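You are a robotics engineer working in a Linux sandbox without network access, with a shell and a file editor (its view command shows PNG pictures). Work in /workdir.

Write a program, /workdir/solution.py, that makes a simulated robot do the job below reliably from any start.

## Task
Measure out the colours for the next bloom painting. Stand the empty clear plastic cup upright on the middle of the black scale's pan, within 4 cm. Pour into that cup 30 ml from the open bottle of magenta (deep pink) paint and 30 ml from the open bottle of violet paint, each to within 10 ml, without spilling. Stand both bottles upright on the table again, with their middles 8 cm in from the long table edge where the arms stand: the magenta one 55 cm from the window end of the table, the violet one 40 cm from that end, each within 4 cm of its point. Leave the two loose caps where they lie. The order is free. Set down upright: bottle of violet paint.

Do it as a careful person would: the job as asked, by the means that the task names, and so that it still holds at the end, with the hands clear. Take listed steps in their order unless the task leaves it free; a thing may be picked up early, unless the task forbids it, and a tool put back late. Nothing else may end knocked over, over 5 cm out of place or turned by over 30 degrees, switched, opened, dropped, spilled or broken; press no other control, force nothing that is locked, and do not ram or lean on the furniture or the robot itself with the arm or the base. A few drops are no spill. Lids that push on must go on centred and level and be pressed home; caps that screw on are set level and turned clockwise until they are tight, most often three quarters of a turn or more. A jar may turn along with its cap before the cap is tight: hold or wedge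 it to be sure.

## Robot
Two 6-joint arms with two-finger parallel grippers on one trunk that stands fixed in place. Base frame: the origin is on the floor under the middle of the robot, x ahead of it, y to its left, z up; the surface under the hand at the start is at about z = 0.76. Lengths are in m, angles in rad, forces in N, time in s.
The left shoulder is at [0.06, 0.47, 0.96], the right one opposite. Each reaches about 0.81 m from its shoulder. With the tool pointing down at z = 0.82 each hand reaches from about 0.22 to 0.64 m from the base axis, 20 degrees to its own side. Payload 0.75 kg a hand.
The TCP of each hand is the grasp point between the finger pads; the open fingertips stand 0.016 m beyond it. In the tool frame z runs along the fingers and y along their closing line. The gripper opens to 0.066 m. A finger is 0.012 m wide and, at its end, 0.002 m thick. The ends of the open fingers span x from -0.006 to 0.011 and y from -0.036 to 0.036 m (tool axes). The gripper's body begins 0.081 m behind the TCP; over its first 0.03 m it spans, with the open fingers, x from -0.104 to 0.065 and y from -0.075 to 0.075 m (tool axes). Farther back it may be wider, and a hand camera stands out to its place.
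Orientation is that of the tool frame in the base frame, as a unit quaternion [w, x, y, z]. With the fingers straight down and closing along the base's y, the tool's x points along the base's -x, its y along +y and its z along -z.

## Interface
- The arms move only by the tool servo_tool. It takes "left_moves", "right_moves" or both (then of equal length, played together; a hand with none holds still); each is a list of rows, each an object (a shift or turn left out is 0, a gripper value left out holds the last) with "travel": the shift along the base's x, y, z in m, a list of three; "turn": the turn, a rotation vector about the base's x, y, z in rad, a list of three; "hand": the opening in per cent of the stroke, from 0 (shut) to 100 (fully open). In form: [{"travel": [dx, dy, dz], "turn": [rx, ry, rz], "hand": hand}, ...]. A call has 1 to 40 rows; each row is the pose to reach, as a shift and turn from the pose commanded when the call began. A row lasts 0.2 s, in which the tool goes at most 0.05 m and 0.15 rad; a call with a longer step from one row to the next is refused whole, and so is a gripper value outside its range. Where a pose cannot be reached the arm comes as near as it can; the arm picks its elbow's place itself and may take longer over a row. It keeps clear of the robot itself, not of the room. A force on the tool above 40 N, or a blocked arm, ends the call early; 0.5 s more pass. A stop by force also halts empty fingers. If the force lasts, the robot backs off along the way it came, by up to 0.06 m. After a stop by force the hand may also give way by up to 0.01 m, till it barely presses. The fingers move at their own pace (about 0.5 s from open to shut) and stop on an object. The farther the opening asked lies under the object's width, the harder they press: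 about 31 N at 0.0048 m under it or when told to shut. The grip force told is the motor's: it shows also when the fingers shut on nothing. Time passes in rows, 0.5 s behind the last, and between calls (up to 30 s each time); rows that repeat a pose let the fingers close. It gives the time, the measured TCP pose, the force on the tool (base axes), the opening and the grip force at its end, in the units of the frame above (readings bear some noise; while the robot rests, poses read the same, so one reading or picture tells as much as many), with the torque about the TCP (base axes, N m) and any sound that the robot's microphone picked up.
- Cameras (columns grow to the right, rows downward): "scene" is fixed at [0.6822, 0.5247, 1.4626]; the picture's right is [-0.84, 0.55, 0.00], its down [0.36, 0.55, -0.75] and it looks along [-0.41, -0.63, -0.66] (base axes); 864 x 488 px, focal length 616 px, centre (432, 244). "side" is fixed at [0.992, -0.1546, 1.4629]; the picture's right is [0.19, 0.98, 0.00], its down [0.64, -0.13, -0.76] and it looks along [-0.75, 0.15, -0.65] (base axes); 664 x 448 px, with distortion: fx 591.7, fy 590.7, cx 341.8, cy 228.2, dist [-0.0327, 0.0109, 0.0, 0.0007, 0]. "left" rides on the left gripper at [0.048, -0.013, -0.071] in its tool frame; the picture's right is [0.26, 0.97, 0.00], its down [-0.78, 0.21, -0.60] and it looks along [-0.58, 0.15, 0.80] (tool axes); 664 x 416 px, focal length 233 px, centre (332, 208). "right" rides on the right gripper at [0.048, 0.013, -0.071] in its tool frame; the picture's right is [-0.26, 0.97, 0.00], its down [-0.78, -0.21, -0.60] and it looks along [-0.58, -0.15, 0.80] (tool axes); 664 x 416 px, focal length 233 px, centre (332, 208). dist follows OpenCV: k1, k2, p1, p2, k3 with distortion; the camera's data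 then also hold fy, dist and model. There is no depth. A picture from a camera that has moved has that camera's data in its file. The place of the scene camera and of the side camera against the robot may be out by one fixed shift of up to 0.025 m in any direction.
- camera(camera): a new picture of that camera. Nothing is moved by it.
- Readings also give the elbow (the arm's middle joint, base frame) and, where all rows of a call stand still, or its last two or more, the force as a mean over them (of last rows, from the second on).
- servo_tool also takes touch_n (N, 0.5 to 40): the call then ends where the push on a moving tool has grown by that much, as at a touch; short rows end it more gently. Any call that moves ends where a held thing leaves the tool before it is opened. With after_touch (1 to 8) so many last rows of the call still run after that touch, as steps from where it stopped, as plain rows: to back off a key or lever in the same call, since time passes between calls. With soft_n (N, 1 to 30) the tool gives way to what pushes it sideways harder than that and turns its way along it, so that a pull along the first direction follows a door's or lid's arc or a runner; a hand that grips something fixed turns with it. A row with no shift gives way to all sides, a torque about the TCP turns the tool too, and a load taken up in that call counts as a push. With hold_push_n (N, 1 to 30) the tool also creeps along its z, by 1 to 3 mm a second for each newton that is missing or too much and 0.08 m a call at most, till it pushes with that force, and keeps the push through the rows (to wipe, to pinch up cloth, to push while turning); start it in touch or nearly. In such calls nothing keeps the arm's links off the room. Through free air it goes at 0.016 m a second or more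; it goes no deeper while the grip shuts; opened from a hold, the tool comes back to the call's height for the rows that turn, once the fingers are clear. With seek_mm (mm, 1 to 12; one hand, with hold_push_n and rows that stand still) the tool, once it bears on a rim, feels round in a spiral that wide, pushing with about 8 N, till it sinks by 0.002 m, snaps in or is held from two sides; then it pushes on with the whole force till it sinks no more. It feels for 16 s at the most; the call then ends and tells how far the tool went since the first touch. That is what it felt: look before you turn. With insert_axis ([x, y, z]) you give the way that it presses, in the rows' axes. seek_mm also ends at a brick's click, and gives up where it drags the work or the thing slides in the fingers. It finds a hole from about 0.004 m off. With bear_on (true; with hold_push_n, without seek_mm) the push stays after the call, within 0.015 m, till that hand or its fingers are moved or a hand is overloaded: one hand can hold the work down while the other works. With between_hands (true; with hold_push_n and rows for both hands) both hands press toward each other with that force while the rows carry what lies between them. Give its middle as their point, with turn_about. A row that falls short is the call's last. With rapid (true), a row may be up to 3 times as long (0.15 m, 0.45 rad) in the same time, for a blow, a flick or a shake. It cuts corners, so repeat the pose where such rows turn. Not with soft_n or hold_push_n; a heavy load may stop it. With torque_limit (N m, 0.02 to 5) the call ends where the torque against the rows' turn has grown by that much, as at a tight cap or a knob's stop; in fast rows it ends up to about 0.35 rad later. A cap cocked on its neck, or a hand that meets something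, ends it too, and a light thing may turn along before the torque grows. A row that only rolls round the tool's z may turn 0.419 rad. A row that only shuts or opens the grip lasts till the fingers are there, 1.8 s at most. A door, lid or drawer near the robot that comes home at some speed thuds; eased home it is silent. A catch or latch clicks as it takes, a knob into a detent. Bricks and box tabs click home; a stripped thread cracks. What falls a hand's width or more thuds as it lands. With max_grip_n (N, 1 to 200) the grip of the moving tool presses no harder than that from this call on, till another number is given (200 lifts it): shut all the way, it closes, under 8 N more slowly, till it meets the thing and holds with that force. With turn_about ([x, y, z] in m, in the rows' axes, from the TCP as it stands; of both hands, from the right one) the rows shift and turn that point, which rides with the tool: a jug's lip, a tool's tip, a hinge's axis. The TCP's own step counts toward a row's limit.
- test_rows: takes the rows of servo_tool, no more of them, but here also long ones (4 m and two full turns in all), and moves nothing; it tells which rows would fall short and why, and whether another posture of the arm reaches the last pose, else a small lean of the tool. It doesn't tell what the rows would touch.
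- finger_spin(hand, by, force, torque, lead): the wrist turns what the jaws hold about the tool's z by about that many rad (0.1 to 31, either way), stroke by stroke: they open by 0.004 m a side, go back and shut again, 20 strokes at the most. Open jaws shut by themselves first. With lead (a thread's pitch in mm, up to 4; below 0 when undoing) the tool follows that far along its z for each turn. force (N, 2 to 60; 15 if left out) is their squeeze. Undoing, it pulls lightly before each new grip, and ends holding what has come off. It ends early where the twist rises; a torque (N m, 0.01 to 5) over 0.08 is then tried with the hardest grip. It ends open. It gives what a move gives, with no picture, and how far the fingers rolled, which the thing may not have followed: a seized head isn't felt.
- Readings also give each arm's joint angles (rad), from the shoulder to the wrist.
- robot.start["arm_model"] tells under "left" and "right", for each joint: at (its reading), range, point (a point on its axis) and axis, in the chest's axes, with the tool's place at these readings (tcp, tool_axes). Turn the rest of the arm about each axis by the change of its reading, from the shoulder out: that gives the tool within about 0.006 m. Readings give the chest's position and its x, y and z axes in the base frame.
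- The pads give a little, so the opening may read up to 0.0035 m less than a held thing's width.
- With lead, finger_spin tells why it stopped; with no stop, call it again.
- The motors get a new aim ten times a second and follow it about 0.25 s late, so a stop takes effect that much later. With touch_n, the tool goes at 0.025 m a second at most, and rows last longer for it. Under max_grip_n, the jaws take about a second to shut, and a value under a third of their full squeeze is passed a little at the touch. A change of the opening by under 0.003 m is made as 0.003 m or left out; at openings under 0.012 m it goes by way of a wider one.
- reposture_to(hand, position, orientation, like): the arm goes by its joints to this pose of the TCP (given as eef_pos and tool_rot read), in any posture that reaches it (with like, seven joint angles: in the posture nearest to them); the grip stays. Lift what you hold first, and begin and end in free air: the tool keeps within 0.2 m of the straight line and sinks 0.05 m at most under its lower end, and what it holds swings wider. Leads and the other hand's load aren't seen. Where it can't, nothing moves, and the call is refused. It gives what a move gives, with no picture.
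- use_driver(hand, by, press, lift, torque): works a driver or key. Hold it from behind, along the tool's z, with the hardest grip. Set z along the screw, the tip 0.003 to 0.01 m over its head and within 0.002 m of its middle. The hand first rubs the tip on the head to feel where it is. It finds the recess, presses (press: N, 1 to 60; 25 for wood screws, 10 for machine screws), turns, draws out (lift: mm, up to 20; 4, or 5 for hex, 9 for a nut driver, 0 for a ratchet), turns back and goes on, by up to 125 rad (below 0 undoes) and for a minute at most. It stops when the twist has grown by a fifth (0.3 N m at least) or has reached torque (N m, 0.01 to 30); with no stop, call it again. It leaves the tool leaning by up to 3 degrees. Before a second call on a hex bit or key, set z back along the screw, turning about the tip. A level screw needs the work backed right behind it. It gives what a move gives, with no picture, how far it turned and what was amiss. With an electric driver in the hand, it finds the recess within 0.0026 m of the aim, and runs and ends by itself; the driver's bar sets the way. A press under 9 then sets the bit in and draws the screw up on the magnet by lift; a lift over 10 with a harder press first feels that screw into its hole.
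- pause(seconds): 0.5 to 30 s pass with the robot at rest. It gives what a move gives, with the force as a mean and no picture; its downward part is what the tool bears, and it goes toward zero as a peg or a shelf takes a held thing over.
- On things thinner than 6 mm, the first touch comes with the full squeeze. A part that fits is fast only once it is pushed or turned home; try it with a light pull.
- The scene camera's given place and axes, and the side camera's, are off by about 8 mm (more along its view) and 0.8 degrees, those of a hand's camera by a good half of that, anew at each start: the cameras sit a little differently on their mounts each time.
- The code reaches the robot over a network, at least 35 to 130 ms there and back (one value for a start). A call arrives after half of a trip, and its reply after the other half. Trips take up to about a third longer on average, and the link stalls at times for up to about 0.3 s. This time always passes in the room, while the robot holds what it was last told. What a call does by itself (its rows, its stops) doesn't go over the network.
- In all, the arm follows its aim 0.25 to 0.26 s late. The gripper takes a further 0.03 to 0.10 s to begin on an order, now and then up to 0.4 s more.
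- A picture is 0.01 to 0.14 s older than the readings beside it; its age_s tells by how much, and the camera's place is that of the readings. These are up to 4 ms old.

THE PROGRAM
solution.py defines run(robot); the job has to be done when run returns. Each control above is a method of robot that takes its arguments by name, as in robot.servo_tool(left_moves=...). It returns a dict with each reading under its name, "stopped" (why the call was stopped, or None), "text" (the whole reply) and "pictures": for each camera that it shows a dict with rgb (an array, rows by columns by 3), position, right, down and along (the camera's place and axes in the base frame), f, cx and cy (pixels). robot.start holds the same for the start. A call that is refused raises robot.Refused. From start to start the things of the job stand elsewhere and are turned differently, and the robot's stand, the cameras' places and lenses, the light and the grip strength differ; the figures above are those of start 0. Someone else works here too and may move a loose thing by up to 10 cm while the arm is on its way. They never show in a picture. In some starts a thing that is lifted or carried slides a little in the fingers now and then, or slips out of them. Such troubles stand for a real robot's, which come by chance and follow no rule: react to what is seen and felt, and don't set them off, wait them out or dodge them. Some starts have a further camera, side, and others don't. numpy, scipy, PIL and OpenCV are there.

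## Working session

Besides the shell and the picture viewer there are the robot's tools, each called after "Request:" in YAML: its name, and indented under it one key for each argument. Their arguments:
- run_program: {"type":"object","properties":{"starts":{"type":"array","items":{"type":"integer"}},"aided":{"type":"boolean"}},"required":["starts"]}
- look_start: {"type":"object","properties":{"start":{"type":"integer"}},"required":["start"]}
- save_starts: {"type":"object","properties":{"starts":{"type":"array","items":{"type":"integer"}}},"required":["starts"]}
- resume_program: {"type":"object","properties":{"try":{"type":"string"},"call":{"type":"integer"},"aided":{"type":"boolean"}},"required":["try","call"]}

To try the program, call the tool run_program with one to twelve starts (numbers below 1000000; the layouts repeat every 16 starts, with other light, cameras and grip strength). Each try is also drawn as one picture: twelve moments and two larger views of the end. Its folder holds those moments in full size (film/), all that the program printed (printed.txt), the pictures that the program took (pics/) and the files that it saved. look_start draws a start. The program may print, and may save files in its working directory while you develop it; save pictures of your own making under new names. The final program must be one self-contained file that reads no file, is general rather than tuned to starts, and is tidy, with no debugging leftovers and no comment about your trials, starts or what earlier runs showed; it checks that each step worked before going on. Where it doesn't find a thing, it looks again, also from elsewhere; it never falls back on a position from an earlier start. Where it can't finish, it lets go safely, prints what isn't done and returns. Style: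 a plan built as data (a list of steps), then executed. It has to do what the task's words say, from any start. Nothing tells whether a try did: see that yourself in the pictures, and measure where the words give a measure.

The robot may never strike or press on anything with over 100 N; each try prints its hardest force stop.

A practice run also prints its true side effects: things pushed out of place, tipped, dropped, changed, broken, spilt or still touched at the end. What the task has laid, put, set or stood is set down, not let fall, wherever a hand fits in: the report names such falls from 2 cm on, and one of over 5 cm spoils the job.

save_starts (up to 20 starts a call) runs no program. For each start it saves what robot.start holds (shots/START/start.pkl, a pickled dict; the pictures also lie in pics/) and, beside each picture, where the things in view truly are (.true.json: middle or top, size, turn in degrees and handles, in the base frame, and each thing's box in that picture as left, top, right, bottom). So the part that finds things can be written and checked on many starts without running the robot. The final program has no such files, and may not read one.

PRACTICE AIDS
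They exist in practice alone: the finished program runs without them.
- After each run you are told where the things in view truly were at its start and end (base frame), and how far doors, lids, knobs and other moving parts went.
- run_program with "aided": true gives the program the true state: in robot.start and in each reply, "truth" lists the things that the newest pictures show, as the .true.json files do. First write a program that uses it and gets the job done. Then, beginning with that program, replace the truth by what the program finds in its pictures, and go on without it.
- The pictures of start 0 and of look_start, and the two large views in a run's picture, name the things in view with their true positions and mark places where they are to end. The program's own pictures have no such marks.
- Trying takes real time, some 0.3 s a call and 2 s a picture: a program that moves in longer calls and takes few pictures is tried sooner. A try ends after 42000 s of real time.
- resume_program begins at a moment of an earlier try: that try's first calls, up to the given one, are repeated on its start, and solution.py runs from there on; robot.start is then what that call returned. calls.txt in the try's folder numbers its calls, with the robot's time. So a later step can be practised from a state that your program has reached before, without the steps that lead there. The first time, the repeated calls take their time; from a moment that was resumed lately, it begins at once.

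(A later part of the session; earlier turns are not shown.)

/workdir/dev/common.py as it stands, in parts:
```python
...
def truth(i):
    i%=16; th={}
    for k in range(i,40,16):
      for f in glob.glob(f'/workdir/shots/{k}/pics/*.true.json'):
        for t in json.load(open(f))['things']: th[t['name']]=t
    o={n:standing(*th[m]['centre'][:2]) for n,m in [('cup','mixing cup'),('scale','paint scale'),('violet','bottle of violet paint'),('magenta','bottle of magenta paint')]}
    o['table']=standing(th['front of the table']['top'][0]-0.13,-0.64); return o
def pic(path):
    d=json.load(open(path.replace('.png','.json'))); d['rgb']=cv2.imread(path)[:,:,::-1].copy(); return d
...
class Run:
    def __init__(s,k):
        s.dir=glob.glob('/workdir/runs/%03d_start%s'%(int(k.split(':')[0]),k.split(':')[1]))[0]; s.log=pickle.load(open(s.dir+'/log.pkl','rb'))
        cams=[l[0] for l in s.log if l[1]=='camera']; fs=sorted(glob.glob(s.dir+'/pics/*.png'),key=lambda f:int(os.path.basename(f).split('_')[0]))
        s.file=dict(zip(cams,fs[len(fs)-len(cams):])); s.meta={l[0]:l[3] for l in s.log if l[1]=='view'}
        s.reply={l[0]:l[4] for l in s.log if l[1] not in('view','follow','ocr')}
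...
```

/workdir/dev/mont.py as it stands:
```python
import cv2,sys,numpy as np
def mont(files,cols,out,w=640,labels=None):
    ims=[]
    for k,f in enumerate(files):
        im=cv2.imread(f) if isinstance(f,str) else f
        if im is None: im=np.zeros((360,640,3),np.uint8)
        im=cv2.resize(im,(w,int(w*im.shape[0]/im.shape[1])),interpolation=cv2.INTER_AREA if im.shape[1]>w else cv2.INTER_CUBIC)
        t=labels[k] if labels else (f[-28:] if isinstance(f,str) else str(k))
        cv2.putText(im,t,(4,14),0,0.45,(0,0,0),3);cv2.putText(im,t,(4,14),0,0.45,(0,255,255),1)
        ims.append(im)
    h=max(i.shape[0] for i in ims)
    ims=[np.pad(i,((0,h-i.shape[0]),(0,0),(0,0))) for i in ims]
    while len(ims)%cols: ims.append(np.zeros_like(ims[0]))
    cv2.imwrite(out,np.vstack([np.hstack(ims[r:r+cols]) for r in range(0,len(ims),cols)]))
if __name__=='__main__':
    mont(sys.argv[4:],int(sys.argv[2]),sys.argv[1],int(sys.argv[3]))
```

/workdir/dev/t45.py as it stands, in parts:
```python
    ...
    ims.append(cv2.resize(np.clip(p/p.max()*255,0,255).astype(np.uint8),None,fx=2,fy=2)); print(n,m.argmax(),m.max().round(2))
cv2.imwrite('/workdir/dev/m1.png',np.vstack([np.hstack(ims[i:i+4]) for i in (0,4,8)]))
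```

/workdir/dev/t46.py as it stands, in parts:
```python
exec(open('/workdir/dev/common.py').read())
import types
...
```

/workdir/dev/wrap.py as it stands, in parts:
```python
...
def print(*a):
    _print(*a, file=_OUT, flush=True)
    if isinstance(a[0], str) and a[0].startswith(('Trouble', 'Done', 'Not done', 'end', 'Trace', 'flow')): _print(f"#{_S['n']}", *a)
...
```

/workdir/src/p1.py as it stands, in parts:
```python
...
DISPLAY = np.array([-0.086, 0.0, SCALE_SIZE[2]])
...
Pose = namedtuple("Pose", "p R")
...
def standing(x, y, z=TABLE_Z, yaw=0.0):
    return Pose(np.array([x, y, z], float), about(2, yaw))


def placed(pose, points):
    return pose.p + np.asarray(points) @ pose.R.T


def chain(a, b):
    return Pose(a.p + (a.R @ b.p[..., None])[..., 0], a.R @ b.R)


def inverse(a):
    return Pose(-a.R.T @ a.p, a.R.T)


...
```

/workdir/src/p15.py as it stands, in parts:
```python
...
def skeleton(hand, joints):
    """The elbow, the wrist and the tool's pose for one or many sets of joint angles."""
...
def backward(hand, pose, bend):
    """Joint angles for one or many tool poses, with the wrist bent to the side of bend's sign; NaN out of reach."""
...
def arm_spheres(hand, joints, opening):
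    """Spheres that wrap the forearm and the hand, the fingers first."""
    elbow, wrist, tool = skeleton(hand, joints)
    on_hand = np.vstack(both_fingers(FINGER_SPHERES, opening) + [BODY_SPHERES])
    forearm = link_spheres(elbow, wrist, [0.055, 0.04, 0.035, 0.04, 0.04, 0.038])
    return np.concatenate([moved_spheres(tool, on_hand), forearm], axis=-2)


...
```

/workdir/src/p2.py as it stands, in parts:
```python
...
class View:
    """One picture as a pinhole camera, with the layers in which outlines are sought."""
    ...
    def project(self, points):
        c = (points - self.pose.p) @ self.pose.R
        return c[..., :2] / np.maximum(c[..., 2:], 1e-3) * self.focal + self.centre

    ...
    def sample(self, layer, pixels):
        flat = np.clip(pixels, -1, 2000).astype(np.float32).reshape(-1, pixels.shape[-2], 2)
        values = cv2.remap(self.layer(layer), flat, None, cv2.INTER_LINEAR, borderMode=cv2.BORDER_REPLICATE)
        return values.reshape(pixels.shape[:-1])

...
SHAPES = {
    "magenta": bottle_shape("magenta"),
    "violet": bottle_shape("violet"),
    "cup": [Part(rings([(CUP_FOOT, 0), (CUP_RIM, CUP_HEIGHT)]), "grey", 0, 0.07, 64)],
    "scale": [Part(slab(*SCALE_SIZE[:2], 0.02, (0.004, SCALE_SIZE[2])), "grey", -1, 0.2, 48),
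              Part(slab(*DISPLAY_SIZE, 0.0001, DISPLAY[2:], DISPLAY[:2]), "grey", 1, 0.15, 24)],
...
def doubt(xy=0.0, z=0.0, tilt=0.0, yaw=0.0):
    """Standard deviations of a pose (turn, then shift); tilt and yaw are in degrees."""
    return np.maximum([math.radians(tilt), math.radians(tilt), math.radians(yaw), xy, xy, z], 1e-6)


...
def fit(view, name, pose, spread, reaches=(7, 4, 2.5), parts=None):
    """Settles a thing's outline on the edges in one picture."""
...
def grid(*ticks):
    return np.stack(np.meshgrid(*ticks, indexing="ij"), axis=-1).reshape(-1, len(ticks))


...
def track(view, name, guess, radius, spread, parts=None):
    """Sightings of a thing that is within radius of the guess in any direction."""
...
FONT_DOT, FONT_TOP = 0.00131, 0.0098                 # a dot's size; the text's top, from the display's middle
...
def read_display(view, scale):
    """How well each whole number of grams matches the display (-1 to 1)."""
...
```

```bash
cd /workdir && export OMP_NUM_THREADS=1 OPENBLAS_NUM_THREADS=1 && cat > dev/t47.py <<'EOF'
exec(open('/workdir/dev/common.py').read())
rowsim=[]
for d in ['runs/042_start622']+sorted(glob.glob('runs/043_*')):
    st=int(d.split('start')[1]); S=truth(st)['scale']
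    fs=sorted(glob.glob(d+'/pics/*.png'),key=lambda f:int(os.path.basename(f).split('_')[0]))[-4:]
    best=None
    for f in fs:
        v=View(f.split('_')[-1][:-4],pic(f)); fr=doubt(.03,.015,3,10)
        for yaw in (0,-15,15):
            for s in track(v,'scale',standing(*S.p[:2],yaw=math.radians(yaw)),0.045,fr)[:1]:
                P=fit(v,'scale',s.pose,fr).pose; m=read_display(v,P)
                if best is None or m.max()>best[0]: best=(m.max(),int(m.argmax()),v,P,f)
    sc,g,v,P,f=best
    P=fit(v,"scale",P,doubt(0.004,0.003,1,1),(4,2),SHAPES["scale"][1:]).pose
    rows,columns=FONT_TOP-(np.arange(60)-10)*FONT_DOT/3,(79.5-np.arange(160))*FONT_DOT/3
    p=v.sample("grey",v.project(placed(P,DISPLAY+grid(rows,columns,[0])))).reshape(60,160)
    im=cv2.cvtColor(cv2.resize(np.clip(p/p.max()*255,0,255).astype(np.uint8),None,fx=2,fy=2),cv2.COLOR_GRAY2BGR)
    cv2.putText(im,str(st),(2,14),0,0.5,(0,255,255),1); rowsim.append(im); print(st,os.path.basename(f),g,round(float(sc),2))
while len(rowsim)%4: rowsim.append(np.zeros_like(rowsim[0]))
cv2.imwrite('/workdir/dev/m1.png',np.vstack([np.hstack(rowsim[i:i+4]) for i in range(0,len(rowsim),4)]))
EOF
python3 dev/t47.py
```

```text
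622 420_scene.png 74 0.95
608 420_left.png 76 0.96
610 395_left.png 77 0.97
612 438_scene.png 77 0.95
613 463_scene.png 77 0.95
614 446_left.png 76 0.97
616 487_side.png 77 0.98
617 398_left.png 74 0.96
619 403_left.png 75 0.95
620 516_side.png 76 0.97
621 392_left.png 75 0.95
623 462_right.png 76 0.96
625 422_right.png 75 0.94
```

View /workdir/dev/m1.png

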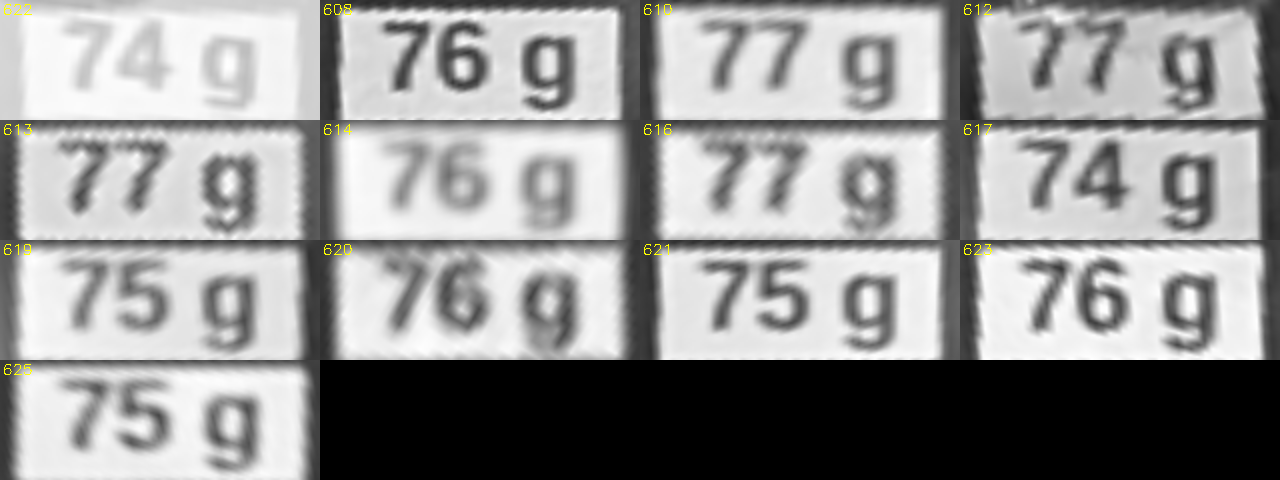

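View /workdir/runs/043_start616/film.png

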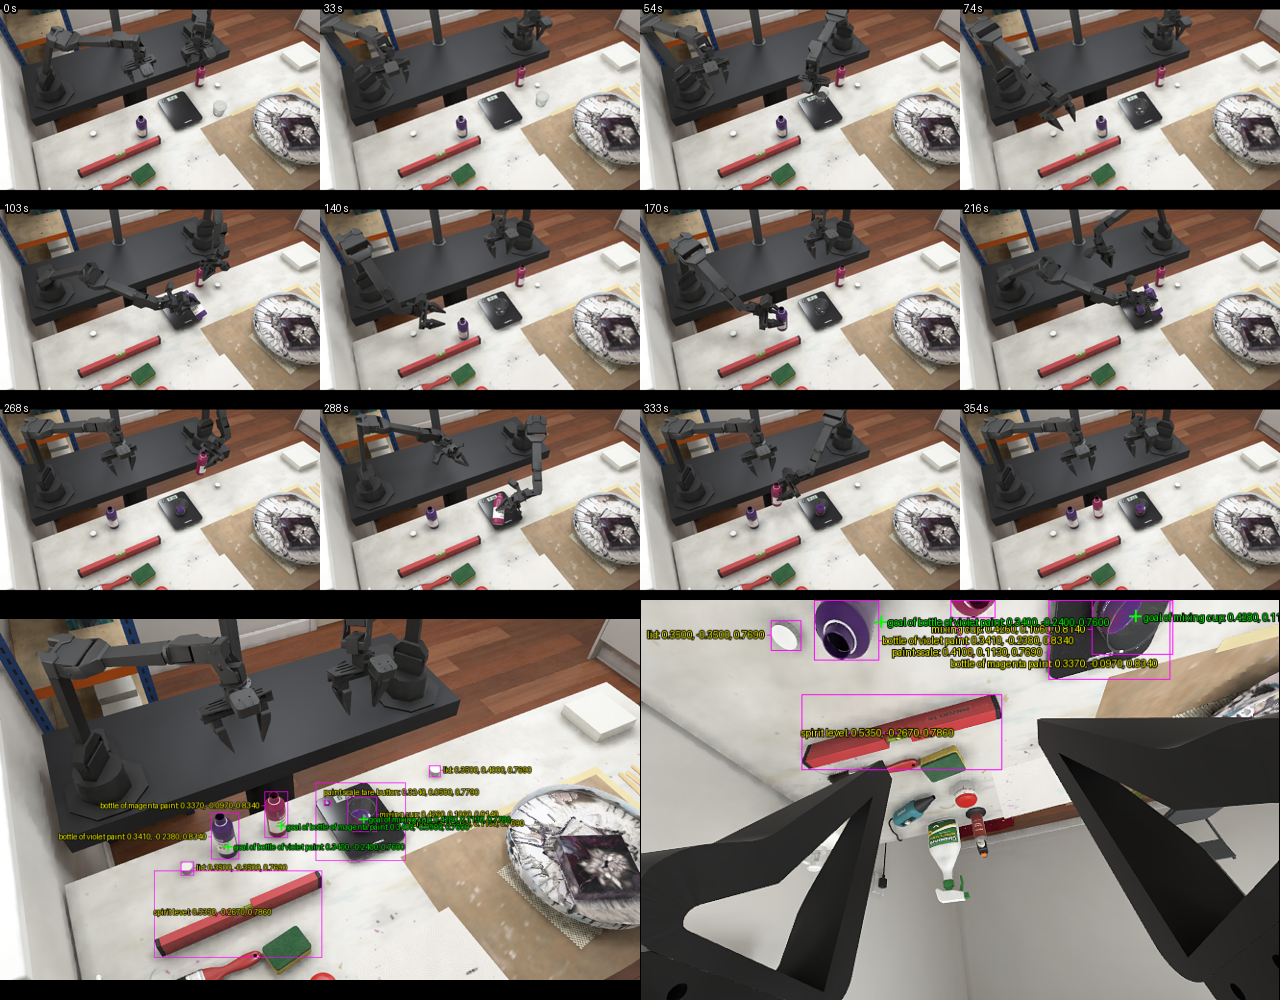

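```bash
cd /workdir && sed -n 90,116p runs/043_start616/calls.txt | cut -c1-420; ls runs/043_start616/pics | sed -n 1,400p | awk -F_ '$1>=95 && $1<=135' | grep png | tr '\n' ' '
```

```text
90 88.4 s camera
91 88.5 s camera
92 88.6 s camera
93 88.7 s camera
94 93.8 s servo_tool
95 93.8 s camera
96 98.5 s servo_tool
97 98.6 s camera
98 98.7 s camera
99 98.8 s camera
100 98.8 s camera
101 102.9 s servo_tool
102 102.9 s camera
103 103.1 s camera
104 103.2 s camera
105 103.3 s camera
106 105.9 s servo_tool
107 108.7 s servo_tool
108 109.7 s pause
109 110.9 s servo_tool
110 112.9 s servo_tool
111 114.2 s servo_tool
112 118.8 s servo_tool
113 119.8 s pause
114 121.6 s servo_tool
115 121.7 s camera
116 121.8 s camera
096_right.png 098_right.png 100_right.png 101_scene.png 102_side.png 103_left.png 106_right.png 108_right.png 109_scene.png 110_side.png 111_left.png 113_right.png 114_scene.png 115_side.png 116_left.png 128_right.png 129_scene.png 130_side.png 131_left.png 133_right.png 134_scene.png 135_side.png 
```

```bash
cd /workdir && export OMP_NUM_THREADS=1 && python3 - <<'EOF'
exec(open('/workdir/dev/common.py').read())
D='/workdir/runs/043_start616/pics/'
fs=sorted(glob.glob(D+'*_right.json'),key=lambda f:int(os.path.basename(f).split('_')[0]))
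mount=Pose(np.array([0.048,0.013,-0.071]),Rotation.from_matrix(np.column_stack([[-0.26,0.97,0],[-0.78,-0.21,-0.6],[-0.58,-0.15,0.8]])).as_matrix())
for f in fs:
    n=int(os.path.basename(f).split('_')[0])
    if 95<=n<=135:
        d=json.load(open(f)); cam=Pose(np.array(d['position']),Rotation.from_matrix(np.column_stack([d[k] for k in('right','down','along')])).as_matrix())
        t=chain(cam,inverse(mount)); q=backward('right',t,-1)
        sp=arm_spheres('right',q,0.05)
        print(n,'tcp',t.p,'z',t.R[:,2],'q',q,'lowest sphere',(sp[:,2]-sp[:,3]).min().round(3),'idx',(sp[:,2]-sp[:,3]).argmin(), 'wrist',skeleton('right',q)[1],'elbow',skeleton('right',q)[0])
EOF
```

```text
96 tcp [ 0.479 -0.14   0.823] z [ 0.432  0.752 -0.497] q [ 0.495  0.591  1.987 -0.905 -0.619  0.523] lowest sphere 0.804 idx 11 wrist [ 0.392 -0.291  0.922] elbow [ 0.251 -0.367  1.176]
98 tcp [ 0.479 -0.14   0.823] z [ 0.433  0.754 -0.495] q [ 0.495  0.594  1.983 -0.904 -0.621  0.521] lowest sphere 0.804 idx 11 wrist [ 0.393 -0.29   0.922] elbow [ 0.251 -0.367  1.175]
100 tcp [ 0.477 -0.14   0.909] z [ 0.432  0.751 -0.499] q [ 0.498  0.364  1.983 -1.231 -0.503  0.91 ] lowest sphere 0.891 idx 11 wrist [ 0.391 -0.29   1.009] elbow [ 0.203 -0.392  1.219]
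106 tcp [0.516 0.122 0.937] z [ 0.253  0.923 -0.289] q [ 0.787  1.     0.828 -1.713 -0.498  0.735] lowest sphere 0.898 idx 6 wrist [ 0.466 -0.063  0.995] elbow [ 0.261 -0.268  1.072]
108 tcp [0.517 0.123 0.938] z [ 0.254  0.924 -0.288] q [ 0.788  1.003  0.822 -1.714 -0.497  0.737] lowest sphere 0.898 idx 6 wrist [ 0.466 -0.062  0.995] elbow [ 0.261 -0.268  1.071]
113 tcp [0.535 0.124 0.922] z [ 0.259  0.92  -0.295] q [ 0.77   1.11   0.656 -1.834 -0.52   0.452] lowest sphere 0.875 idx 6 wrist [ 0.483 -0.059  0.981] elbow [ 0.272 -0.264  1.04 ]
128 tcp [0.517 0.126 0.979] z [ 0.265  0.925 -0.272] q [ 0.794  0.962  0.771 -1.849 -0.498  0.906] lowest sphere 0.939 idx 6 wrist [ 0.464 -0.059  1.034] elbow [ 0.257 -0.27   1.082]
133 tcp [ 0.452 -0.133  0.927] z [ 0.355  0.792 -0.497] q [ 0.509  0.299  2.011 -1.376 -0.556  0.983] lowest sphere 0.909 idx 11 wrist [ 0.381 -0.291  1.027] elbow [ 0.187 -0.399  1.229]
```

```bash
cd /workdir; ls runs | sed 's/.*start//' | sort -n | uniq | tr '\n' ' '
```

```text
0 1 2 3 4 5 6 7 8 9 10 11 12 13 14 15 21 37 48 51 54 69 85 100 101 102 103 104 105 106 107 108 109 110 111 112 116 118 120 121 122 123 124 125 126 127 128 129 130 131 208 209 210 211 212 213 214 215 218 220 221 222 223 304 305 306 307 308 309 310 311 312 313 315 318 319 400 401 402 403 404 406 407 410 411 412 413 415 508 513 514 515 516 517 518 519 521 522 525 526 608 610 612 613 614 616 617 619 620 621 622 623 625 
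```

Request:
run_program:
  starts: [611,615,618,706,707,709,710,711,712,714,716,718]

```text
start 611: the program ran to its end; ended at 258 s after 419 calls; force stops 0; side effects: none; picture: runs/044_start611/film.png
truly, at the start (base frame, m): mixing cup middle [0.416, 0.318, 0.796], turned 83.0 degrees; paint scale pan top [0.428, 0.103, 0.778], turned -90.0 degrees; bottle of magenta paint middle [0.296, 0.318, 0.834], turned -73.0 degrees; front of the table top [0.39, -0.17, 0.76], turned -90.0 degrees; bottle of violet paint middle [0.415, -0.127, 0.834], turned 161.0 degrees; paint scale tare button middle [0.324, 0.048, 0.779], slid to -0.0 (shut 0.0, open 0.002); lid middle [0.35, 0.4, 0.769], turned -90.0 degrees; paint scale middle [0.41, 0.103, 0.769], turned -90.0 degrees; lid middle [0.35, -0.35, 0.769], turned -90.0 degrees; spirit level middle [0.535, -0.277, 0.786], turned -90.0 degrees
truly, at the end (base frame, m): mixing cup middle [0.431, 0.106, 0.814], turned 47.0 degrees; paint scale pan top [0.428, 0.103, 0.778], turned -90.0 degrees; bottle of magenta paint middle [0.332, -0.09, 0.834], turned -97.0 degrees; front of the table top [0.39, -0.17, 0.76], turned -90.0 degrees; bottle of violet paint middle [0.329, -0.231, 0.834], turned 108.0 degrees; lid middle [0.35, -0.35, 0.769], turned -90.0 degrees; lid middle [0.35, 0.4, 0.769], turned -90.0 degrees; spirit level middle [0.535, -0.277, 0.786], turned -90.0 degrees; paint scale middle [0.41, 0.103, 0.769], turned -90.0 degrees; paint scale tare button middle [0.324, 0.048, 0.779], slid to -0.0 (shut 0.0, open 0.002)
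truly, parts that move: paint scale tare button slides from 0 (shut) to 2 (open) mm: -0 at the start, -0 to -0 on the way, -0 at the end; paint tray turns from 0 (shut) to 360 (open) degrees: 0 at the start, 0 to 0 on the way, 0 at the end; dial turns from 0 (shut) to 355 (open) degrees: 0 at the start, 0 to 0 on the way, 0 at the end; medium pump slides from 0 (shut) to 13 (open) mm: -0 at the start, -0 to -0 on the way, -0 at the end
Trouble: the right arm stopped short: out of reach.
Done: 33 g of violet, 37 g of magenta in the cup.

start 615: the program ran to its end; ended at 242 s after 367 calls; force stops 0; side effects: none; picture: runs/044_start615/film.png
truly, at the start (base frame, m): mixing cup middle [0.513, 0.265, 0.796], turned -173.0 degrees; paint scale pan top [0.428, 0.127, 0.778], turned -90.0 degrees; bottle of magenta paint middle [0.445, 0.38, 0.834], turned 115.0 degrees; front of the table top [0.39, -0.17, 0.76], turned -90.0 degrees; bottle of violet paint middle [0.413, -0.137, 0.834], turned -178.0 degrees; paint scale tare button middle [0.324, 0.072, 0.779], slid to -0.0 (shut 0.0, open 0.002); spirit level middle [0.535, -0.253, 0.786], turned -90.0 degrees; paint scale middle [0.41, 0.127, 0.769], turned -90.0 degrees; lid middle [0.35, 0.4, 0.769], turned -90.0 degrees; lid middle [0.35, -0.35, 0.769], turned -90.0 degrees; sponge middle [0.66, -0.21, 0.776]
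truly, at the end (base frame, m): mixing cup middle [0.423, 0.128, 0.814], turned 179.0 degrees; paint scale pan top [0.428, 0.127, 0.778], turned -90.0 degrees; bottle of magenta paint middle [0.332, -0.087, 0.834], turned 69.0 degrees; front of the table top [0.39, -0.17, 0.76], turned -90.0 degrees; bottle of violet paint middle [0.335, -0.234, 0.834], turned 68.0 degrees; paint scale tare button middle [0.324, 0.072, 0.779], slid to -0.0 (shut 0.0, open 0.002); paint scale middle [0.41, 0.127, 0.769], turned -90.0 degrees; lid middle [0.35, -0.35, 0.769], turned -90.0 degrees; lid middle [0.35, 0.4, 0.769], turned -90.0 degrees; spirit level middle [0.535, -0.253, 0.786], turned -90.0 degrees
truly, parts that move: paint scale tare button slides from 0 (shut) to 2 (open) mm: -0 at the start, -0 to -0 on the way, -0 at the end; paint tray turns from 0 (shut) to 360 (open) degrees: 0 at the start, 0 to 0 on the way, 0 at the end; dial turns from 0 (shut) to 355 (open) degrees: 0 at the start, 0 to 0 on the way, 0 at the end; medium pump slides from 0 (shut) to 13 (open) mm: -0 at the start, -0 to -0 on the way, -0 at the end; blower switch slides from 0 (shut) to 14 (open) mm: 0 at the start, 0 to 0 on the way, 0 at the end
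Done: 33 g of violet, 32 g of magenta in the cup.

start 618: the program ran to its end; ended at 297 s after 407 calls; force stops 0; side effects: none; picture: runs/044_start618/film.png
truly, at the start (base frame, m): mixing cup middle [0.483, 0.334, 0.796], turned 27.0 degrees; paint scale pan top [0.428, 0.106, 0.778], turned -90.0 degrees; bottle of magenta paint middle [0.292, 0.341, 0.834], turned 175.0 degrees; front of the table top [0.39, -0.17, 0.76], turned -90.0 degrees; bottle of violet paint middle [0.442, -0.101, 0.834], turned 152.0 degrees; paint scale tare button middle [0.324, 0.051, 0.779], slid to -0.0 (shut 0.0, open 0.002); paint scale middle [0.41, 0.106, 0.769], turned -90.0 degrees; lid middle [0.35, 0.4, 0.769], turned -90.0 degrees; spirit level middle [0.535, -0.274, 0.786], turned -90.0 degrees; lid middle [0.35, -0.35, 0.769], turned -90.0 degrees; sponge middle [0.66, -0.21, 0.776]
truly, at the end (base frame, m): mixing cup middle [0.43, 0.119, 0.814], turned -11.0 degrees; paint scale pan top [0.428, 0.106, 0.778], turned -90.0 degrees; bottle of magenta paint middle [0.328, -0.081, 0.834], turned 162.0 degrees; front of the table top [0.39, -0.17, 0.76], turned -90.0 degrees; bottle of violet paint middle [0.333, -0.224, 0.834], turned 107.0 degrees; lid middle [0.35, -0.35, 0.769], turned -90.0 degrees; lid middle [0.35, 0.4, 0.769], turned -90.0 degrees; spirit level middle [0.535, -0.274, 0.786], turned -90.0 degrees; paint scale middle [0.41, 0.106, 0.769], turned -90.0 degrees; paint scale tare button middle [0.324, 0.051, 0.779], slid to -0.0 (shut 0.0, open 0.002)
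truly, parts that move: paint scale tare button slides from 0 (shut) to 2 (open) mm: -0 at the start, -0 to -0 on the way, -0 at the end; paint tray turns from 0 (shut) to 360 (open) degrees: 0 at the start, 0 to 0 on the way, 0 at the end; dial turns from 0 (shut) to 355 (open) degrees: 0 at the start, 0 to 0 on the way, 0 at the end; medium pump slides from 0 (shut) to 13 (open) mm: -0 at the start, -0 to -0 on the way, -0 at the end; blower switch slides from 0 (shut) to 14 (open) mm: 0 at the start, 0 to 0 on the way, 0 at the end
Trouble: the cup is not where it was.
Done: 33 g of violet, 33 g of magenta in the cup.

start 706: the program ran to its end; ended at 241 s after 383 calls; force stops 0; side effects: none; picture: runs/044_start706/film.png
truly, at the start (base frame, m): mixing cup middle [0.438, 0.222, 0.796], turned -170.0 degrees; paint scale pan top [0.407, 0.07, 0.778], turned -90.0 degrees; bottle of magenta paint middle [0.263, 0.259, 0.834], turned 25.0 degrees; front of the table top [0.34, -0.17, 0.76], turned -90.0 degrees; bottle of violet paint middle [0.432, -0.181, 0.834], turned -27.0 degrees; paint scale tare button middle [0.303, 0.015, 0.779], slid to -0.0 (shut 0.0, open 0.002); paint scale middle [0.389, 0.07, 0.769], turned -90.0 degrees; lid middle [0.3, 0.4, 0.769], turned -90.0 degrees; lid middle [0.3, -0.35, 0.769], turned -90.0 degrees; spirit level middle [0.514, -0.31, 0.786], turned -90.0 degrees; sponge middle [0.61, -0.21, 0.776]
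truly, at the end (base frame, m): mixing cup middle [0.406, 0.068, 0.814], turned -177.0 degrees; paint scale pan top [0.407, 0.07, 0.778], turned -90.0 degrees; bottle of magenta paint middle [0.285, -0.096, 0.834], turned 40.0 degrees; front of the table top [0.34, -0.17, 0.76], turned -90.0 degrees; bottle of violet paint middle [0.284, -0.24, 0.834], turned -19.0 degrees; lid middle [0.3, -0.35, 0.769], turned -90.0 degrees; paint scale middle [0.389, 0.07, 0.769], turned -90.0 degrees; paint scale tare button middle [0.303, 0.015, 0.779], slid to -0.0 (shut 0.0, open 0.002); lid middle [0.3, 0.4, 0.769], turned -90.0 degrees; spirit level middle [0.514, -0.31, 0.786], turned -90.0 degrees
truly, parts that move: paint scale tare button slides from 0 (shut) to 2 (open) mm: -0 at the start, -0 to -0 on the way, -0 at the end; dial turns from 0 (shut) to 355 (open) degrees: 0 at the start, 0 to 0 on the way, 0 at the end; blower switch slides from 0 (shut) to 14 (open) mm: 0 at the start, 0 to 0 on the way, 0 at the end; medium pump slides from 0 (shut) to 13 (open) mm: -0 at the start, -0 to -0 on the way, -0 at the end; gas knob of the torch turns from 0 (shut) to 90 (open) degrees: 0 at the start, 0 to 0 on the way, 0 at the end; spray cleaner trigger turns from 0 (shut) to 20 (open) degrees: -0 at the start, -0 to -0 on the way, -0 at the end; paint tray turns from 0 (shut) to 360 (open) degrees: 0 at the start, 0 to 0 on the way, 0 at the end; igniter of the torch slides from 0 (shut) to 4 (open) mm: -0 at the start, -0 to -0 on the way, -0 at the end
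Done: 35 g of violet, 33 g of magenta in the cup.

start 707: the program ran to its end; ended at 283 s after 384 calls; force stops 0; side effects: none; picture: runs/044_start707/film.png
truly, at the start (base frame, m): mixing cup middle [0.416, 0.318, 0.796], turned 83.0 degrees; paint scale pan top [0.428, 0.103, 0.778], turned -90.0 degrees; bottle of magenta paint middle [0.296, 0.318, 0.834], turned -73.0 degrees; front of the table top [0.39, -0.17, 0.76], turned -90.0 degrees; bottle of violet paint middle [0.415, -0.127, 0.834], turned 161.0 degrees; paint scale tare button middle [0.324, 0.048, 0.779], slid to -0.0 (shut 0.0, open 0.002); lid middle [0.35, 0.4, 0.769], turned -90.0 degrees; paint scale middle [0.41, 0.103, 0.769], turned -90.0 degrees; spirit level middle [0.535, -0.277, 0.786], turned -90.0 degrees; lid middle [0.35, -0.35, 0.769], turned -90.0 degrees; sponge middle [0.66, -0.21, 0.776]
truly, at the end (base frame, m): mixing cup middle [0.426, 0.101, 0.814], turned 88.0 degrees; paint scale pan top [0.428, 0.103, 0.778], turned -90.0 degrees; bottle of magenta paint middle [0.338, -0.088, 0.834], turned -80.0 degrees; front of the table top [0.39, -0.17, 0.76], turned -90.0 degrees; bottle of violet paint middle [0.335, -0.229, 0.834], turned 176.0 degrees; lid middle [0.35, -0.35, 0.769], turned -90.0 degrees; lid middle [0.35, 0.4, 0.769], turned -90.0 degrees; spirit level middle [0.535, -0.277, 0.786], turned -90.0 degrees; paint scale middle [0.41, 0.103, 0.769], turned -90.0 degrees; paint scale tare button middle [0.324, 0.048, 0.779], slid to -0.0 (shut 0.0, open 0.002)
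truly, parts that move: paint scale tare button slides from 0 (shut) to 2 (open) mm: -0 at the start, -0 to -0 on the way, -0 at the end; paint tray turns from 0 (shut) to 360 (open) degrees: 0 at the start, 0 to 0 on the way, 0 at the end; medium pump slides from 0 (shut) to 13 (open) mm: -0 at the start, -0 to -0 on the way, -0 at the end; dial turns from 0 (shut) to 355 (open) degrees: 0 at the start, 0 to 0 on the way, 0 at the end; blower switch slides from 0 (shut) to 14 (open) mm: 0 at the start, 0 to 0 on the way, 0 at the end; gas knob of the torch turns from 0 (shut) to 90 (open) degrees: 0 at the start, 0 to 0 on the way, 0 at the end
Trouble: the cup is not where it was.
Done: 35 g of violet, 34 g of magenta in the cup.

start 709: the program ran to its end; ended at 248 s after 407 calls; force stops 0; side effects: none; picture: runs/044_start709/film.png
truly, at the start (base frame, m): mixing cup middle [0.502, 0.252, 0.796], turned -78.0 degrees; paint scale pan top [0.466, 0.07, 0.778], turned -90.0 degrees; bottle of magenta paint middle [0.285, 0.171, 0.834], turned 112.0 degrees; front of the table top [0.39, -0.17, 0.76], turned -90.0 degrees; bottle of violet paint middle [0.425, -0.163, 0.834], turned 55.0 degrees; paint scale tare button middle [0.362, 0.015, 0.779], slid to -0.0 (shut 0.0, open 0.002); paint scale middle [0.448, 0.07, 0.769], turned -90.0 degrees; lid middle [0.35, -0.35, 0.769], turned -90.0 degrees; lid middle [0.35, 0.4, 0.769], turned -90.0 degrees; spirit level middle [0.573, -0.31, 0.786], turned -90.0 degrees; sponge middle [0.66, -0.21, 0.776]
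truly, at the end (base frame, m): mixing cup middle [0.464, 0.07, 0.814], turned -93.0 degrees; paint scale pan top [0.466, 0.07, 0.778], turned -90.0 degrees; bottle of magenta paint middle [0.336, -0.093, 0.834], turned 104.0 degrees; front of the table top [0.39, -0.17, 0.76], turned -90.0 degrees; bottle of violet paint middle [0.332, -0.234, 0.834], turned 70.0 degrees; lid middle [0.35, -0.35, 0.769], turned -90.0 degrees; paint scale tare button middle [0.362, 0.015, 0.779], slid to -0.0 (shut 0.0, open 0.002); lid middle [0.35, 0.4, 0.769], turned -90.0 degrees; paint scale middle [0.448, 0.07, 0.769], turned -90.0 degrees; spirit level middle [0.573, -0.31, 0.786], turned -90.0 degrees
truly, parts that move: paint scale tare button slides from 0 (shut) to 2 (open) mm: -0 at the start, -0 to -0 on the way, -0 at the end; paint tray turns from 0 (shut) to 360 (open) degrees: 0 at the start, 0 to 0 on the way, 0 at the end; dial turns from 0 (shut) to 355 (open) degrees: 0 at the start, 0 to 0 on the way, 0 at the end; medium pump slides from 0 (shut) to 13 (open) mm: -0 at the start, -0 to -0 on the way, -0 at the end; blower switch slides from 0 (shut) to 14 (open) mm: 0 at the start, 0 to 0 on the way, 0 at the end; gas knob of the torch turns from 0 (shut) to 90 (open) degrees: 0 at the start, 0 to 0 on the way, 0 at the end; igniter of the torch slides from 0 (shut) to 4 (open) mm: -0 at the start, -0 to -0 on the way, -0 at the end
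Done: 36 g of violet, 34 g of magenta in the cup.

start 710: the program ran to its end; ended at 297 s after 481 calls; force stops 0; side effects: none; picture: runs/044_start710/film.png
truly, at the start (base frame, m): mixing cup middle [0.411, 0.298, 0.796], turned -91.0 degrees; paint scale pan top [0.428, 0.101, 0.778], turned -90.0 degrees; bottle of magenta paint middle [0.302, 0.279, 0.834], turned -96.0 degrees; front of the table top [0.39, -0.17, 0.76], turned -90.0 degrees; bottle of violet paint middle [0.468, -0.217, 0.834], turned -86.0 degrees; paint scale tare button middle [0.324, 0.046, 0.779], slid to -0.0 (shut 0.0, open 0.002); paint scale middle [0.41, 0.101, 0.769], turned -90.0 degrees; lid middle [0.35, 0.4, 0.769], turned -90.0 degrees; lid middle [0.35, -0.35, 0.769], turned -90.0 degrees
truly, at the end (base frame, m): mixing cup middle [0.432, 0.101, 0.814], turned -114.0 degrees; paint scale pan top [0.428, 0.101, 0.778], turned -90.0 degrees; bottle of magenta paint middle [0.336, -0.094, 0.834], turned -107.0 degrees; front of the table top [0.39, -0.17, 0.76], turned -90.0 degrees; bottle of violet paint middle [0.335, -0.235, 0.834], turned -56.0 degrees; paint scale tare button middle [0.324, 0.046, 0.779], slid to -0.0 (shut 0.0, open 0.002); lid middle [0.35, -0.35, 0.769], turned -90.0 degrees; paint scale middle [0.41, 0.101, 0.769], turned -90.0 degrees; lid middle [0.35, 0.4, 0.769], turned -90.0 degrees; spirit level middle [0.535, -0.279, 0.786], turned -90.0 degrees
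truly, parts that move: paint scale tare button slides from 0 (shut) to 2 (open) mm: -0 at the start, -0 to -0 on the way, -0 at the end; paint tray turns from 0 (shut) to 360 (open) degrees: 0 at the start, 0 to 0 on the way, 0 at the end; dial turns from 0 (shut) to 355 (open) degrees: 0 at the start, 0 to 0 on the way, 0 at the end; medium pump slides from 0 (shut) to 13 (open) mm: -0 at the start, -0 to -0 on the way, -0 at the end; blower switch slides from 0 (shut) to 14 (open) mm: 0 at the start, 0 to 0 on the way, 0 at the end; gas knob of the torch turns from 0 (shut) to 90 (open) degrees: 0 at the start, 0 to 0 on the way, 0 at the end
Done: 35 g of violet, 35 g of magenta in the cup.

start 711: the program ran to its end; ended at 282 s after 391 calls; force stops 0; side effects: none; picture: runs/044_start711/film.png
truly, at the start (base frame, m): mixing cup middle [0.513, 0.265, 0.796], turned -173.0 degrees; paint scale pan top [0.428, 0.127, 0.778], turned -90.0 degrees; bottle of magenta paint middle [0.445, 0.38, 0.834], turned 115.0 degrees; front of the table top [0.39, -0.17, 0.76], turned -90.0 degrees; bottle of violet paint middle [0.413, -0.137, 0.834], turned -178.0 degrees; paint scale tare button middle [0.324, 0.072, 0.779], slid to -0.0 (shut 0.0, open 0.002); paint scale middle [0.41, 0.127, 0.769], turned -90.0 degrees; spirit level middle [0.535, -0.253, 0.786], turned -90.0 degrees; lid middle [0.35, 0.4, 0.769], turned -90.0 degrees; lid middle [0.35, -0.35, 0.769], turned -90.0 degrees; sponge middle [0.66, -0.21, 0.776]
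truly, at the end (base frame, m): mixing cup middle [0.424, 0.122, 0.814], turned -179.0 degrees; paint scale pan top [0.428, 0.127, 0.778], turned -90.0 degrees; bottle of magenta paint middle [0.338, -0.089, 0.834], turned 69.0 degrees; front of the table top [0.39, -0.17, 0.76], turned -90.0 degrees; bottle of violet paint middle [0.337, -0.234, 0.834], turned -157.0 degrees; paint scale tare button middle [0.324, 0.072, 0.779], slid to -0.0 (shut 0.0, open 0.002); paint scale middle [0.41, 0.127, 0.769], turned -90.0 degrees; lid middle [0.35, -0.35, 0.769], turned -90.0 degrees; lid middle [0.35, 0.4, 0.769], turned -90.0 degrees; spirit level middle [0.535, -0.253, 0.786], turned -90.0 degrees
truly, parts that move: paint scale tare button slides from 0 (shut) to 2 (open) mm: -0 at the start, -0 to -0 on the way, -0 at the end; paint tray turns from 0 (shut) to 360 (open) degrees: 0 at the start, 0 to 0 on the way, 0 at the end; dial turns from 0 (shut) to 355 (open) degrees: 0 at the start, 0 to 0 on the way, 0 at the end; medium pump slides from 0 (shut) to 13 (open) mm: -0 at the start, -0 to -0 on the way, -0 at the end; blower switch slides from 0 (shut) to 14 (open) mm: 0 at the start, 0 to 0 on the way, 0 at the end
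Done: 34 g of violet, 33 g of magenta in the cup.

start 712: the program ran to its end; ended at 267 s after 367 calls; force stops 0; side effects: none; picture: runs/044_start712/film.png
truly, at the start (base frame, m): mixing cup middle [0.515, 0.292, 0.796], turned -6.0 degrees; paint scale pan top [0.428, 0.113, 0.778], turned -90.0 degrees; bottle of magenta paint middle [0.289, 0.314, 0.834], turned 158.0 degrees; front of the table top [0.39, -0.17, 0.76], turned -90.0 degrees; bottle of violet paint middle [0.455, -0.126, 0.834], turned -8.0 degrees; paint scale tare button middle [0.324, 0.058, 0.779], slid to -0.0 (shut 0.0, open 0.002); paint scale middle [0.41, 0.113, 0.769], turned -90.0 degrees; spirit level middle [0.535, -0.267, 0.786], turned -90.0 degrees; lid middle [0.35, -0.35, 0.769], turned -90.0 degrees; lid middle [0.35, 0.4, 0.769], turned -90.0 degrees; sponge middle [0.66, -0.21, 0.776]
truly, at the end (base frame, m): mixing cup middle [0.427, 0.118, 0.814], turned -9.0 degrees; paint scale pan top [0.428, 0.113, 0.778], turned -90.0 degrees; bottle of magenta paint middle [0.333, -0.093, 0.834], turned 149.0 degrees; front of the table top [0.39, -0.17, 0.76], turned -90.0 degrees; bottle of violet paint middle [0.341, -0.236, 0.834], turned -116.0 degrees; paint scale tare button middle [0.324, 0.058, 0.779], slid to -0.0 (shut 0.0, open 0.002); lid middle [0.35, -0.35, 0.769], turned -90.0 degrees; paint scale middle [0.41, 0.113, 0.769], turned -90.0 degrees; lid middle [0.35, 0.4, 0.769], turned -90.0 degrees; spirit level middle [0.535, -0.267, 0.786], turned -90.0 degrees
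truly, parts that move: paint scale tare button slides from 0 (shut) to 2 (open) mm: -0 at the start, -0 to -0 on the way, -0 at the end; paint tray turns from 0 (shut) to 360 (open) degrees: 0 at the start, 0 to 0 on the way, 0 at the end; dial turns from 0 (shut) to 355 (open) degrees: 0 at the start, 0 to 0 on the way, 0 at the end; blower switch slides from 0 (shut) to 14 (open) mm: 0 at the start, 0 to 0 on the way, 0 at the end
Done: 35 g of violet, 32 g of magenta in the cup.

start 714: the program ran to its end; ended at 247 s after 395 calls; force stops 0; side effects: none; picture: runs/044_start714/film.png
truly, at the start (base frame, m): mixing cup middle [0.483, 0.334, 0.796], turned 27.0 degrees; paint scale pan top [0.428, 0.106, 0.778], turned -90.0 degrees; bottle of magenta paint middle [0.292, 0.341, 0.834], turned 175.0 degrees; front of the table top [0.39, -0.17, 0.76], turned -90.0 degrees; bottle of violet paint middle [0.442, -0.101, 0.834], turned 152.0 degrees; paint scale tare button middle [0.324, 0.051, 0.779], slid to -0.0 (shut 0.0, open 0.002); paint scale middle [0.41, 0.106, 0.769], turned -90.0 degrees; lid middle [0.35, 0.4, 0.769], turned -90.0 degrees; lid middle [0.35, -0.35, 0.769], turned -90.0 degrees; spirit level middle [0.535, -0.274, 0.786], turned -90.0 degrees
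truly, at the end (base frame, m): mixing cup middle [0.427, 0.108, 0.814], turned -8.0 degrees; paint scale pan top [0.428, 0.106, 0.778], turned -90.0 degrees; bottle of magenta paint middle [0.334, -0.094, 0.834], turned 148.0 degrees; front of the table top [0.39, -0.17, 0.76], turned -90.0 degrees; bottle of violet paint middle [0.338, -0.238, 0.834], turned 46.0 degrees; paint scale tare button middle [0.324, 0.051, 0.779], slid to -0.0 (shut 0.0, open 0.002); paint scale middle [0.41, 0.106, 0.769], turned -90.0 degrees; lid middle [0.35, -0.35, 0.769], turned -90.0 degrees; lid middle [0.35, 0.4, 0.769], turned -90.0 degrees; spirit level middle [0.535, -0.274, 0.786], turned -90.0 degrees
truly, parts that move: paint scale tare button slides from 0 (shut) to 2 (open) mm: -0 at the start, -0 to -0 on the way, -0 at the end; paint tray turns from 0 (shut) to 360 (open) degrees: 0 at the start, 0 to 0 on the way, 0 at the end; dial turns from 0 (shut) to 355 (open) degrees: 0 at the start, 0 to 0 on the way, 0 at the end; blower switch slides from 0 (shut) to 14 (open) mm: 0 at the start, 0 to 0 on the way, 0 at the end
Done: 36 g of violet, 33 g of magenta in the cup.

start 716: the program ran to its end; ended at 283 s after 468 calls; force stops 0; side effects: none; picture: runs/044_start716/film.png
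truly, at the start (base frame, m): mixing cup middle [0.484, 0.293, 0.796], turned 99.0 degrees; paint scale pan top [0.463, 0.07, 0.778], turned -90.0 degrees; bottle of magenta paint middle [0.379, 0.228, 0.834], turned -146.0 degrees; front of the table top [0.39, -0.17, 0.76], turned -90.0 degrees; bottle of violet paint middle [0.443, -0.103, 0.834], turned 66.0 degrees; paint scale tare button middle [0.359, 0.015, 0.779], slid to -0.0 (shut 0.0, open 0.002); paint scale middle [0.445, 0.07, 0.769], turned -90.0 degrees; lid middle [0.35, 0.4, 0.769], turned -90.0 degrees; lid middle [0.35, -0.35, 0.769], turned -90.0 degrees
truly, at the end (base frame, m): mixing cup middle [0.456, 0.078, 0.814], turned 78.0 degrees; paint scale pan top [0.463, 0.07, 0.778], turned -90.0 degrees; bottle of magenta paint middle [0.332, -0.086, 0.834], turned -167.0 degrees; front of the table top [0.39, -0.17, 0.76], turned -90.0 degrees; bottle of violet paint middle [0.334, -0.226, 0.834], turned 77.0 degrees; lid middle [0.35, -0.35, 0.769], turned -90.0 degrees; lid middle [0.35, 0.4, 0.769], turned -90.0 degrees; spirit level middle [0.57, -0.31, 0.786], turned -90.0 degrees; paint scale middle [0.445, 0.07, 0.769], turned -90.0 degrees; paint scale tare button middle [0.359, 0.015, 0.779], slid to -0.0 (shut 0.0, open 0.002)
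truly, parts that move: paint scale tare button slides from 0 (shut) to 2 (open) mm: -0 at the start, -0 to -0 on the way, -0 at the end; paint tray turns from 0 (shut) to 360 (open) degrees: 0 at the start, 0 to 0 on the way, 0 at the end; dial turns from 0 (shut) to 355 (open) degrees: 0 at the start, 0 to 0 on the way, 0 at the end; blower switch slides from 0 (shut) to 14 (open) mm: 0 at the start, 0 to 0 on the way, 0 at the end; medium pump slides from 0 (shut) to 13 (open) mm: -0 at the start, -0 to -0 on the way, -0 at the end; gas knob of the torch turns from 0 (shut) to 90 (open) degrees: 0 at the start, 0 to 0 on the way, 0 at the end; igniter of the torch slides from 0 (shut) to 4 (open) mm: -0 at the start, -0 to -0 on the way, -0 at the end
Trouble: the violet has slid in the fingers.
Done: 39 g of violet, 36 g of magenta in the cup.

start 718: the program ran to its end; ended at 173 s after 154 calls; force stops 17, the hardest at 40 N; side effects: violet bottle tipped; violet bottle is still touched; picture: runs/044_start718/film.png
truly, at the start (base frame, m): mixing cup middle [0.487, 0.401, 0.796], turned -36.0 degrees; paint scale pan top [0.428, 0.103, 0.778], turned -90.0 degrees; bottle of magenta paint middle [0.482, 0.271, 0.834], turned -120.0 degrees; front of the table top [0.39, -0.17, 0.76], turned -90.0 degrees; bottle of violet paint middle [0.397, -0.176, 0.834], turned 68.0 degrees; paint scale middle [0.41, 0.103, 0.769], turned -90.0 degrees; lid middle [0.35, 0.4, 0.769], turned -90.0 degrees; paint scale tare button middle [0.324, 0.048, 0.779], slid to -0.0 (shut 0.0, open 0.002); lid middle [0.35, -0.35, 0.769], turned -90.0 degrees; spirit level middle [0.535, -0.277, 0.786], turned -90.0 degrees
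truly, at the end (base frame, m): mixing cup middle [0.416, 0.123, 0.814], turned -82.0 degrees; paint scale pan top [0.428, 0.103, 0.778], turned -90.0 degrees; bottle of magenta paint middle [0.482, 0.271, 0.834], turned -120.0 degrees; front of the table top [0.39, -0.17, 0.76], turned -90.0 degrees; bottle of violet paint middle [0.487, 0.113, 0.86], turned 108.0 degrees; paint scale middle [0.41, 0.103, 0.769], turned -90.0 degrees; paint scale tare button middle [0.324, 0.048, 0.779], slid to -0.0 (shut 0.0, open 0.002); lid middle [0.35, 0.4, 0.769], turned -90.0 degrees; sponge middle [0.66, -0.21, 0.776]; spirit level middle [0.535, -0.277, 0.786], turned -90.0 degrees; paper towel middle [0.877, 0.054, 0.76], its own corners [[0.727, 0.182, 0.761], [0.749, -0.096, 0.76], [1.027, -0.074, 0.76], [1.005, 0.204, 0.761]], 100% lying open; dial middle [0.78, -0.18, 0.808], turned to 0.0 degrees (shut 0.0, open 355.0); timer middle [0.78, -0.18, 0.777], turned -90.0 degrees
truly, parts that move: paint scale tare button slides from 0 (shut) to 2 (open) mm: -0 at the start, -0 to -0 on the way, -0 at the end; paint tray turns from 0 (shut) to 360 (open) degrees: 0 at the start, 0 to 0 on the way, 0 at the end; dial turns from 0 (shut) to 355 (open) degrees: 0 at the start, 0 to 0 on the way, 0 at the end; medium pump slides from 0 (shut) to 13 (open) mm: -0 at the start, -0 to -0 on the way, -0 at the end
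Trouble: the right arm stopped short: stopped in row 4 (right hand): the force on the tool passed its limit at 40 N (the readings are from after the stop); the commanded pose is now the measured one.
Trouble: the right hand still holds the violet.
Trouble: the right hand still holds the violet.
Trouble: the right hand still holds the violet.
Trouble: the right hand still holds the violet.
Trouble: the right hand still holds the violet.
Trouble: the right hand still holds the violet.
Trouble: the right hand still holds the violet.
Trouble: the right hand still holds the violet.
Trouble: the right hand still holds the violet.
Trouble: the right hand still holds the violet.
Trouble: the right hand still holds the violet.
Not done: pick the violet, pour the violet, place the violet, pick the magenta, pour the magenta, place the magenta
```

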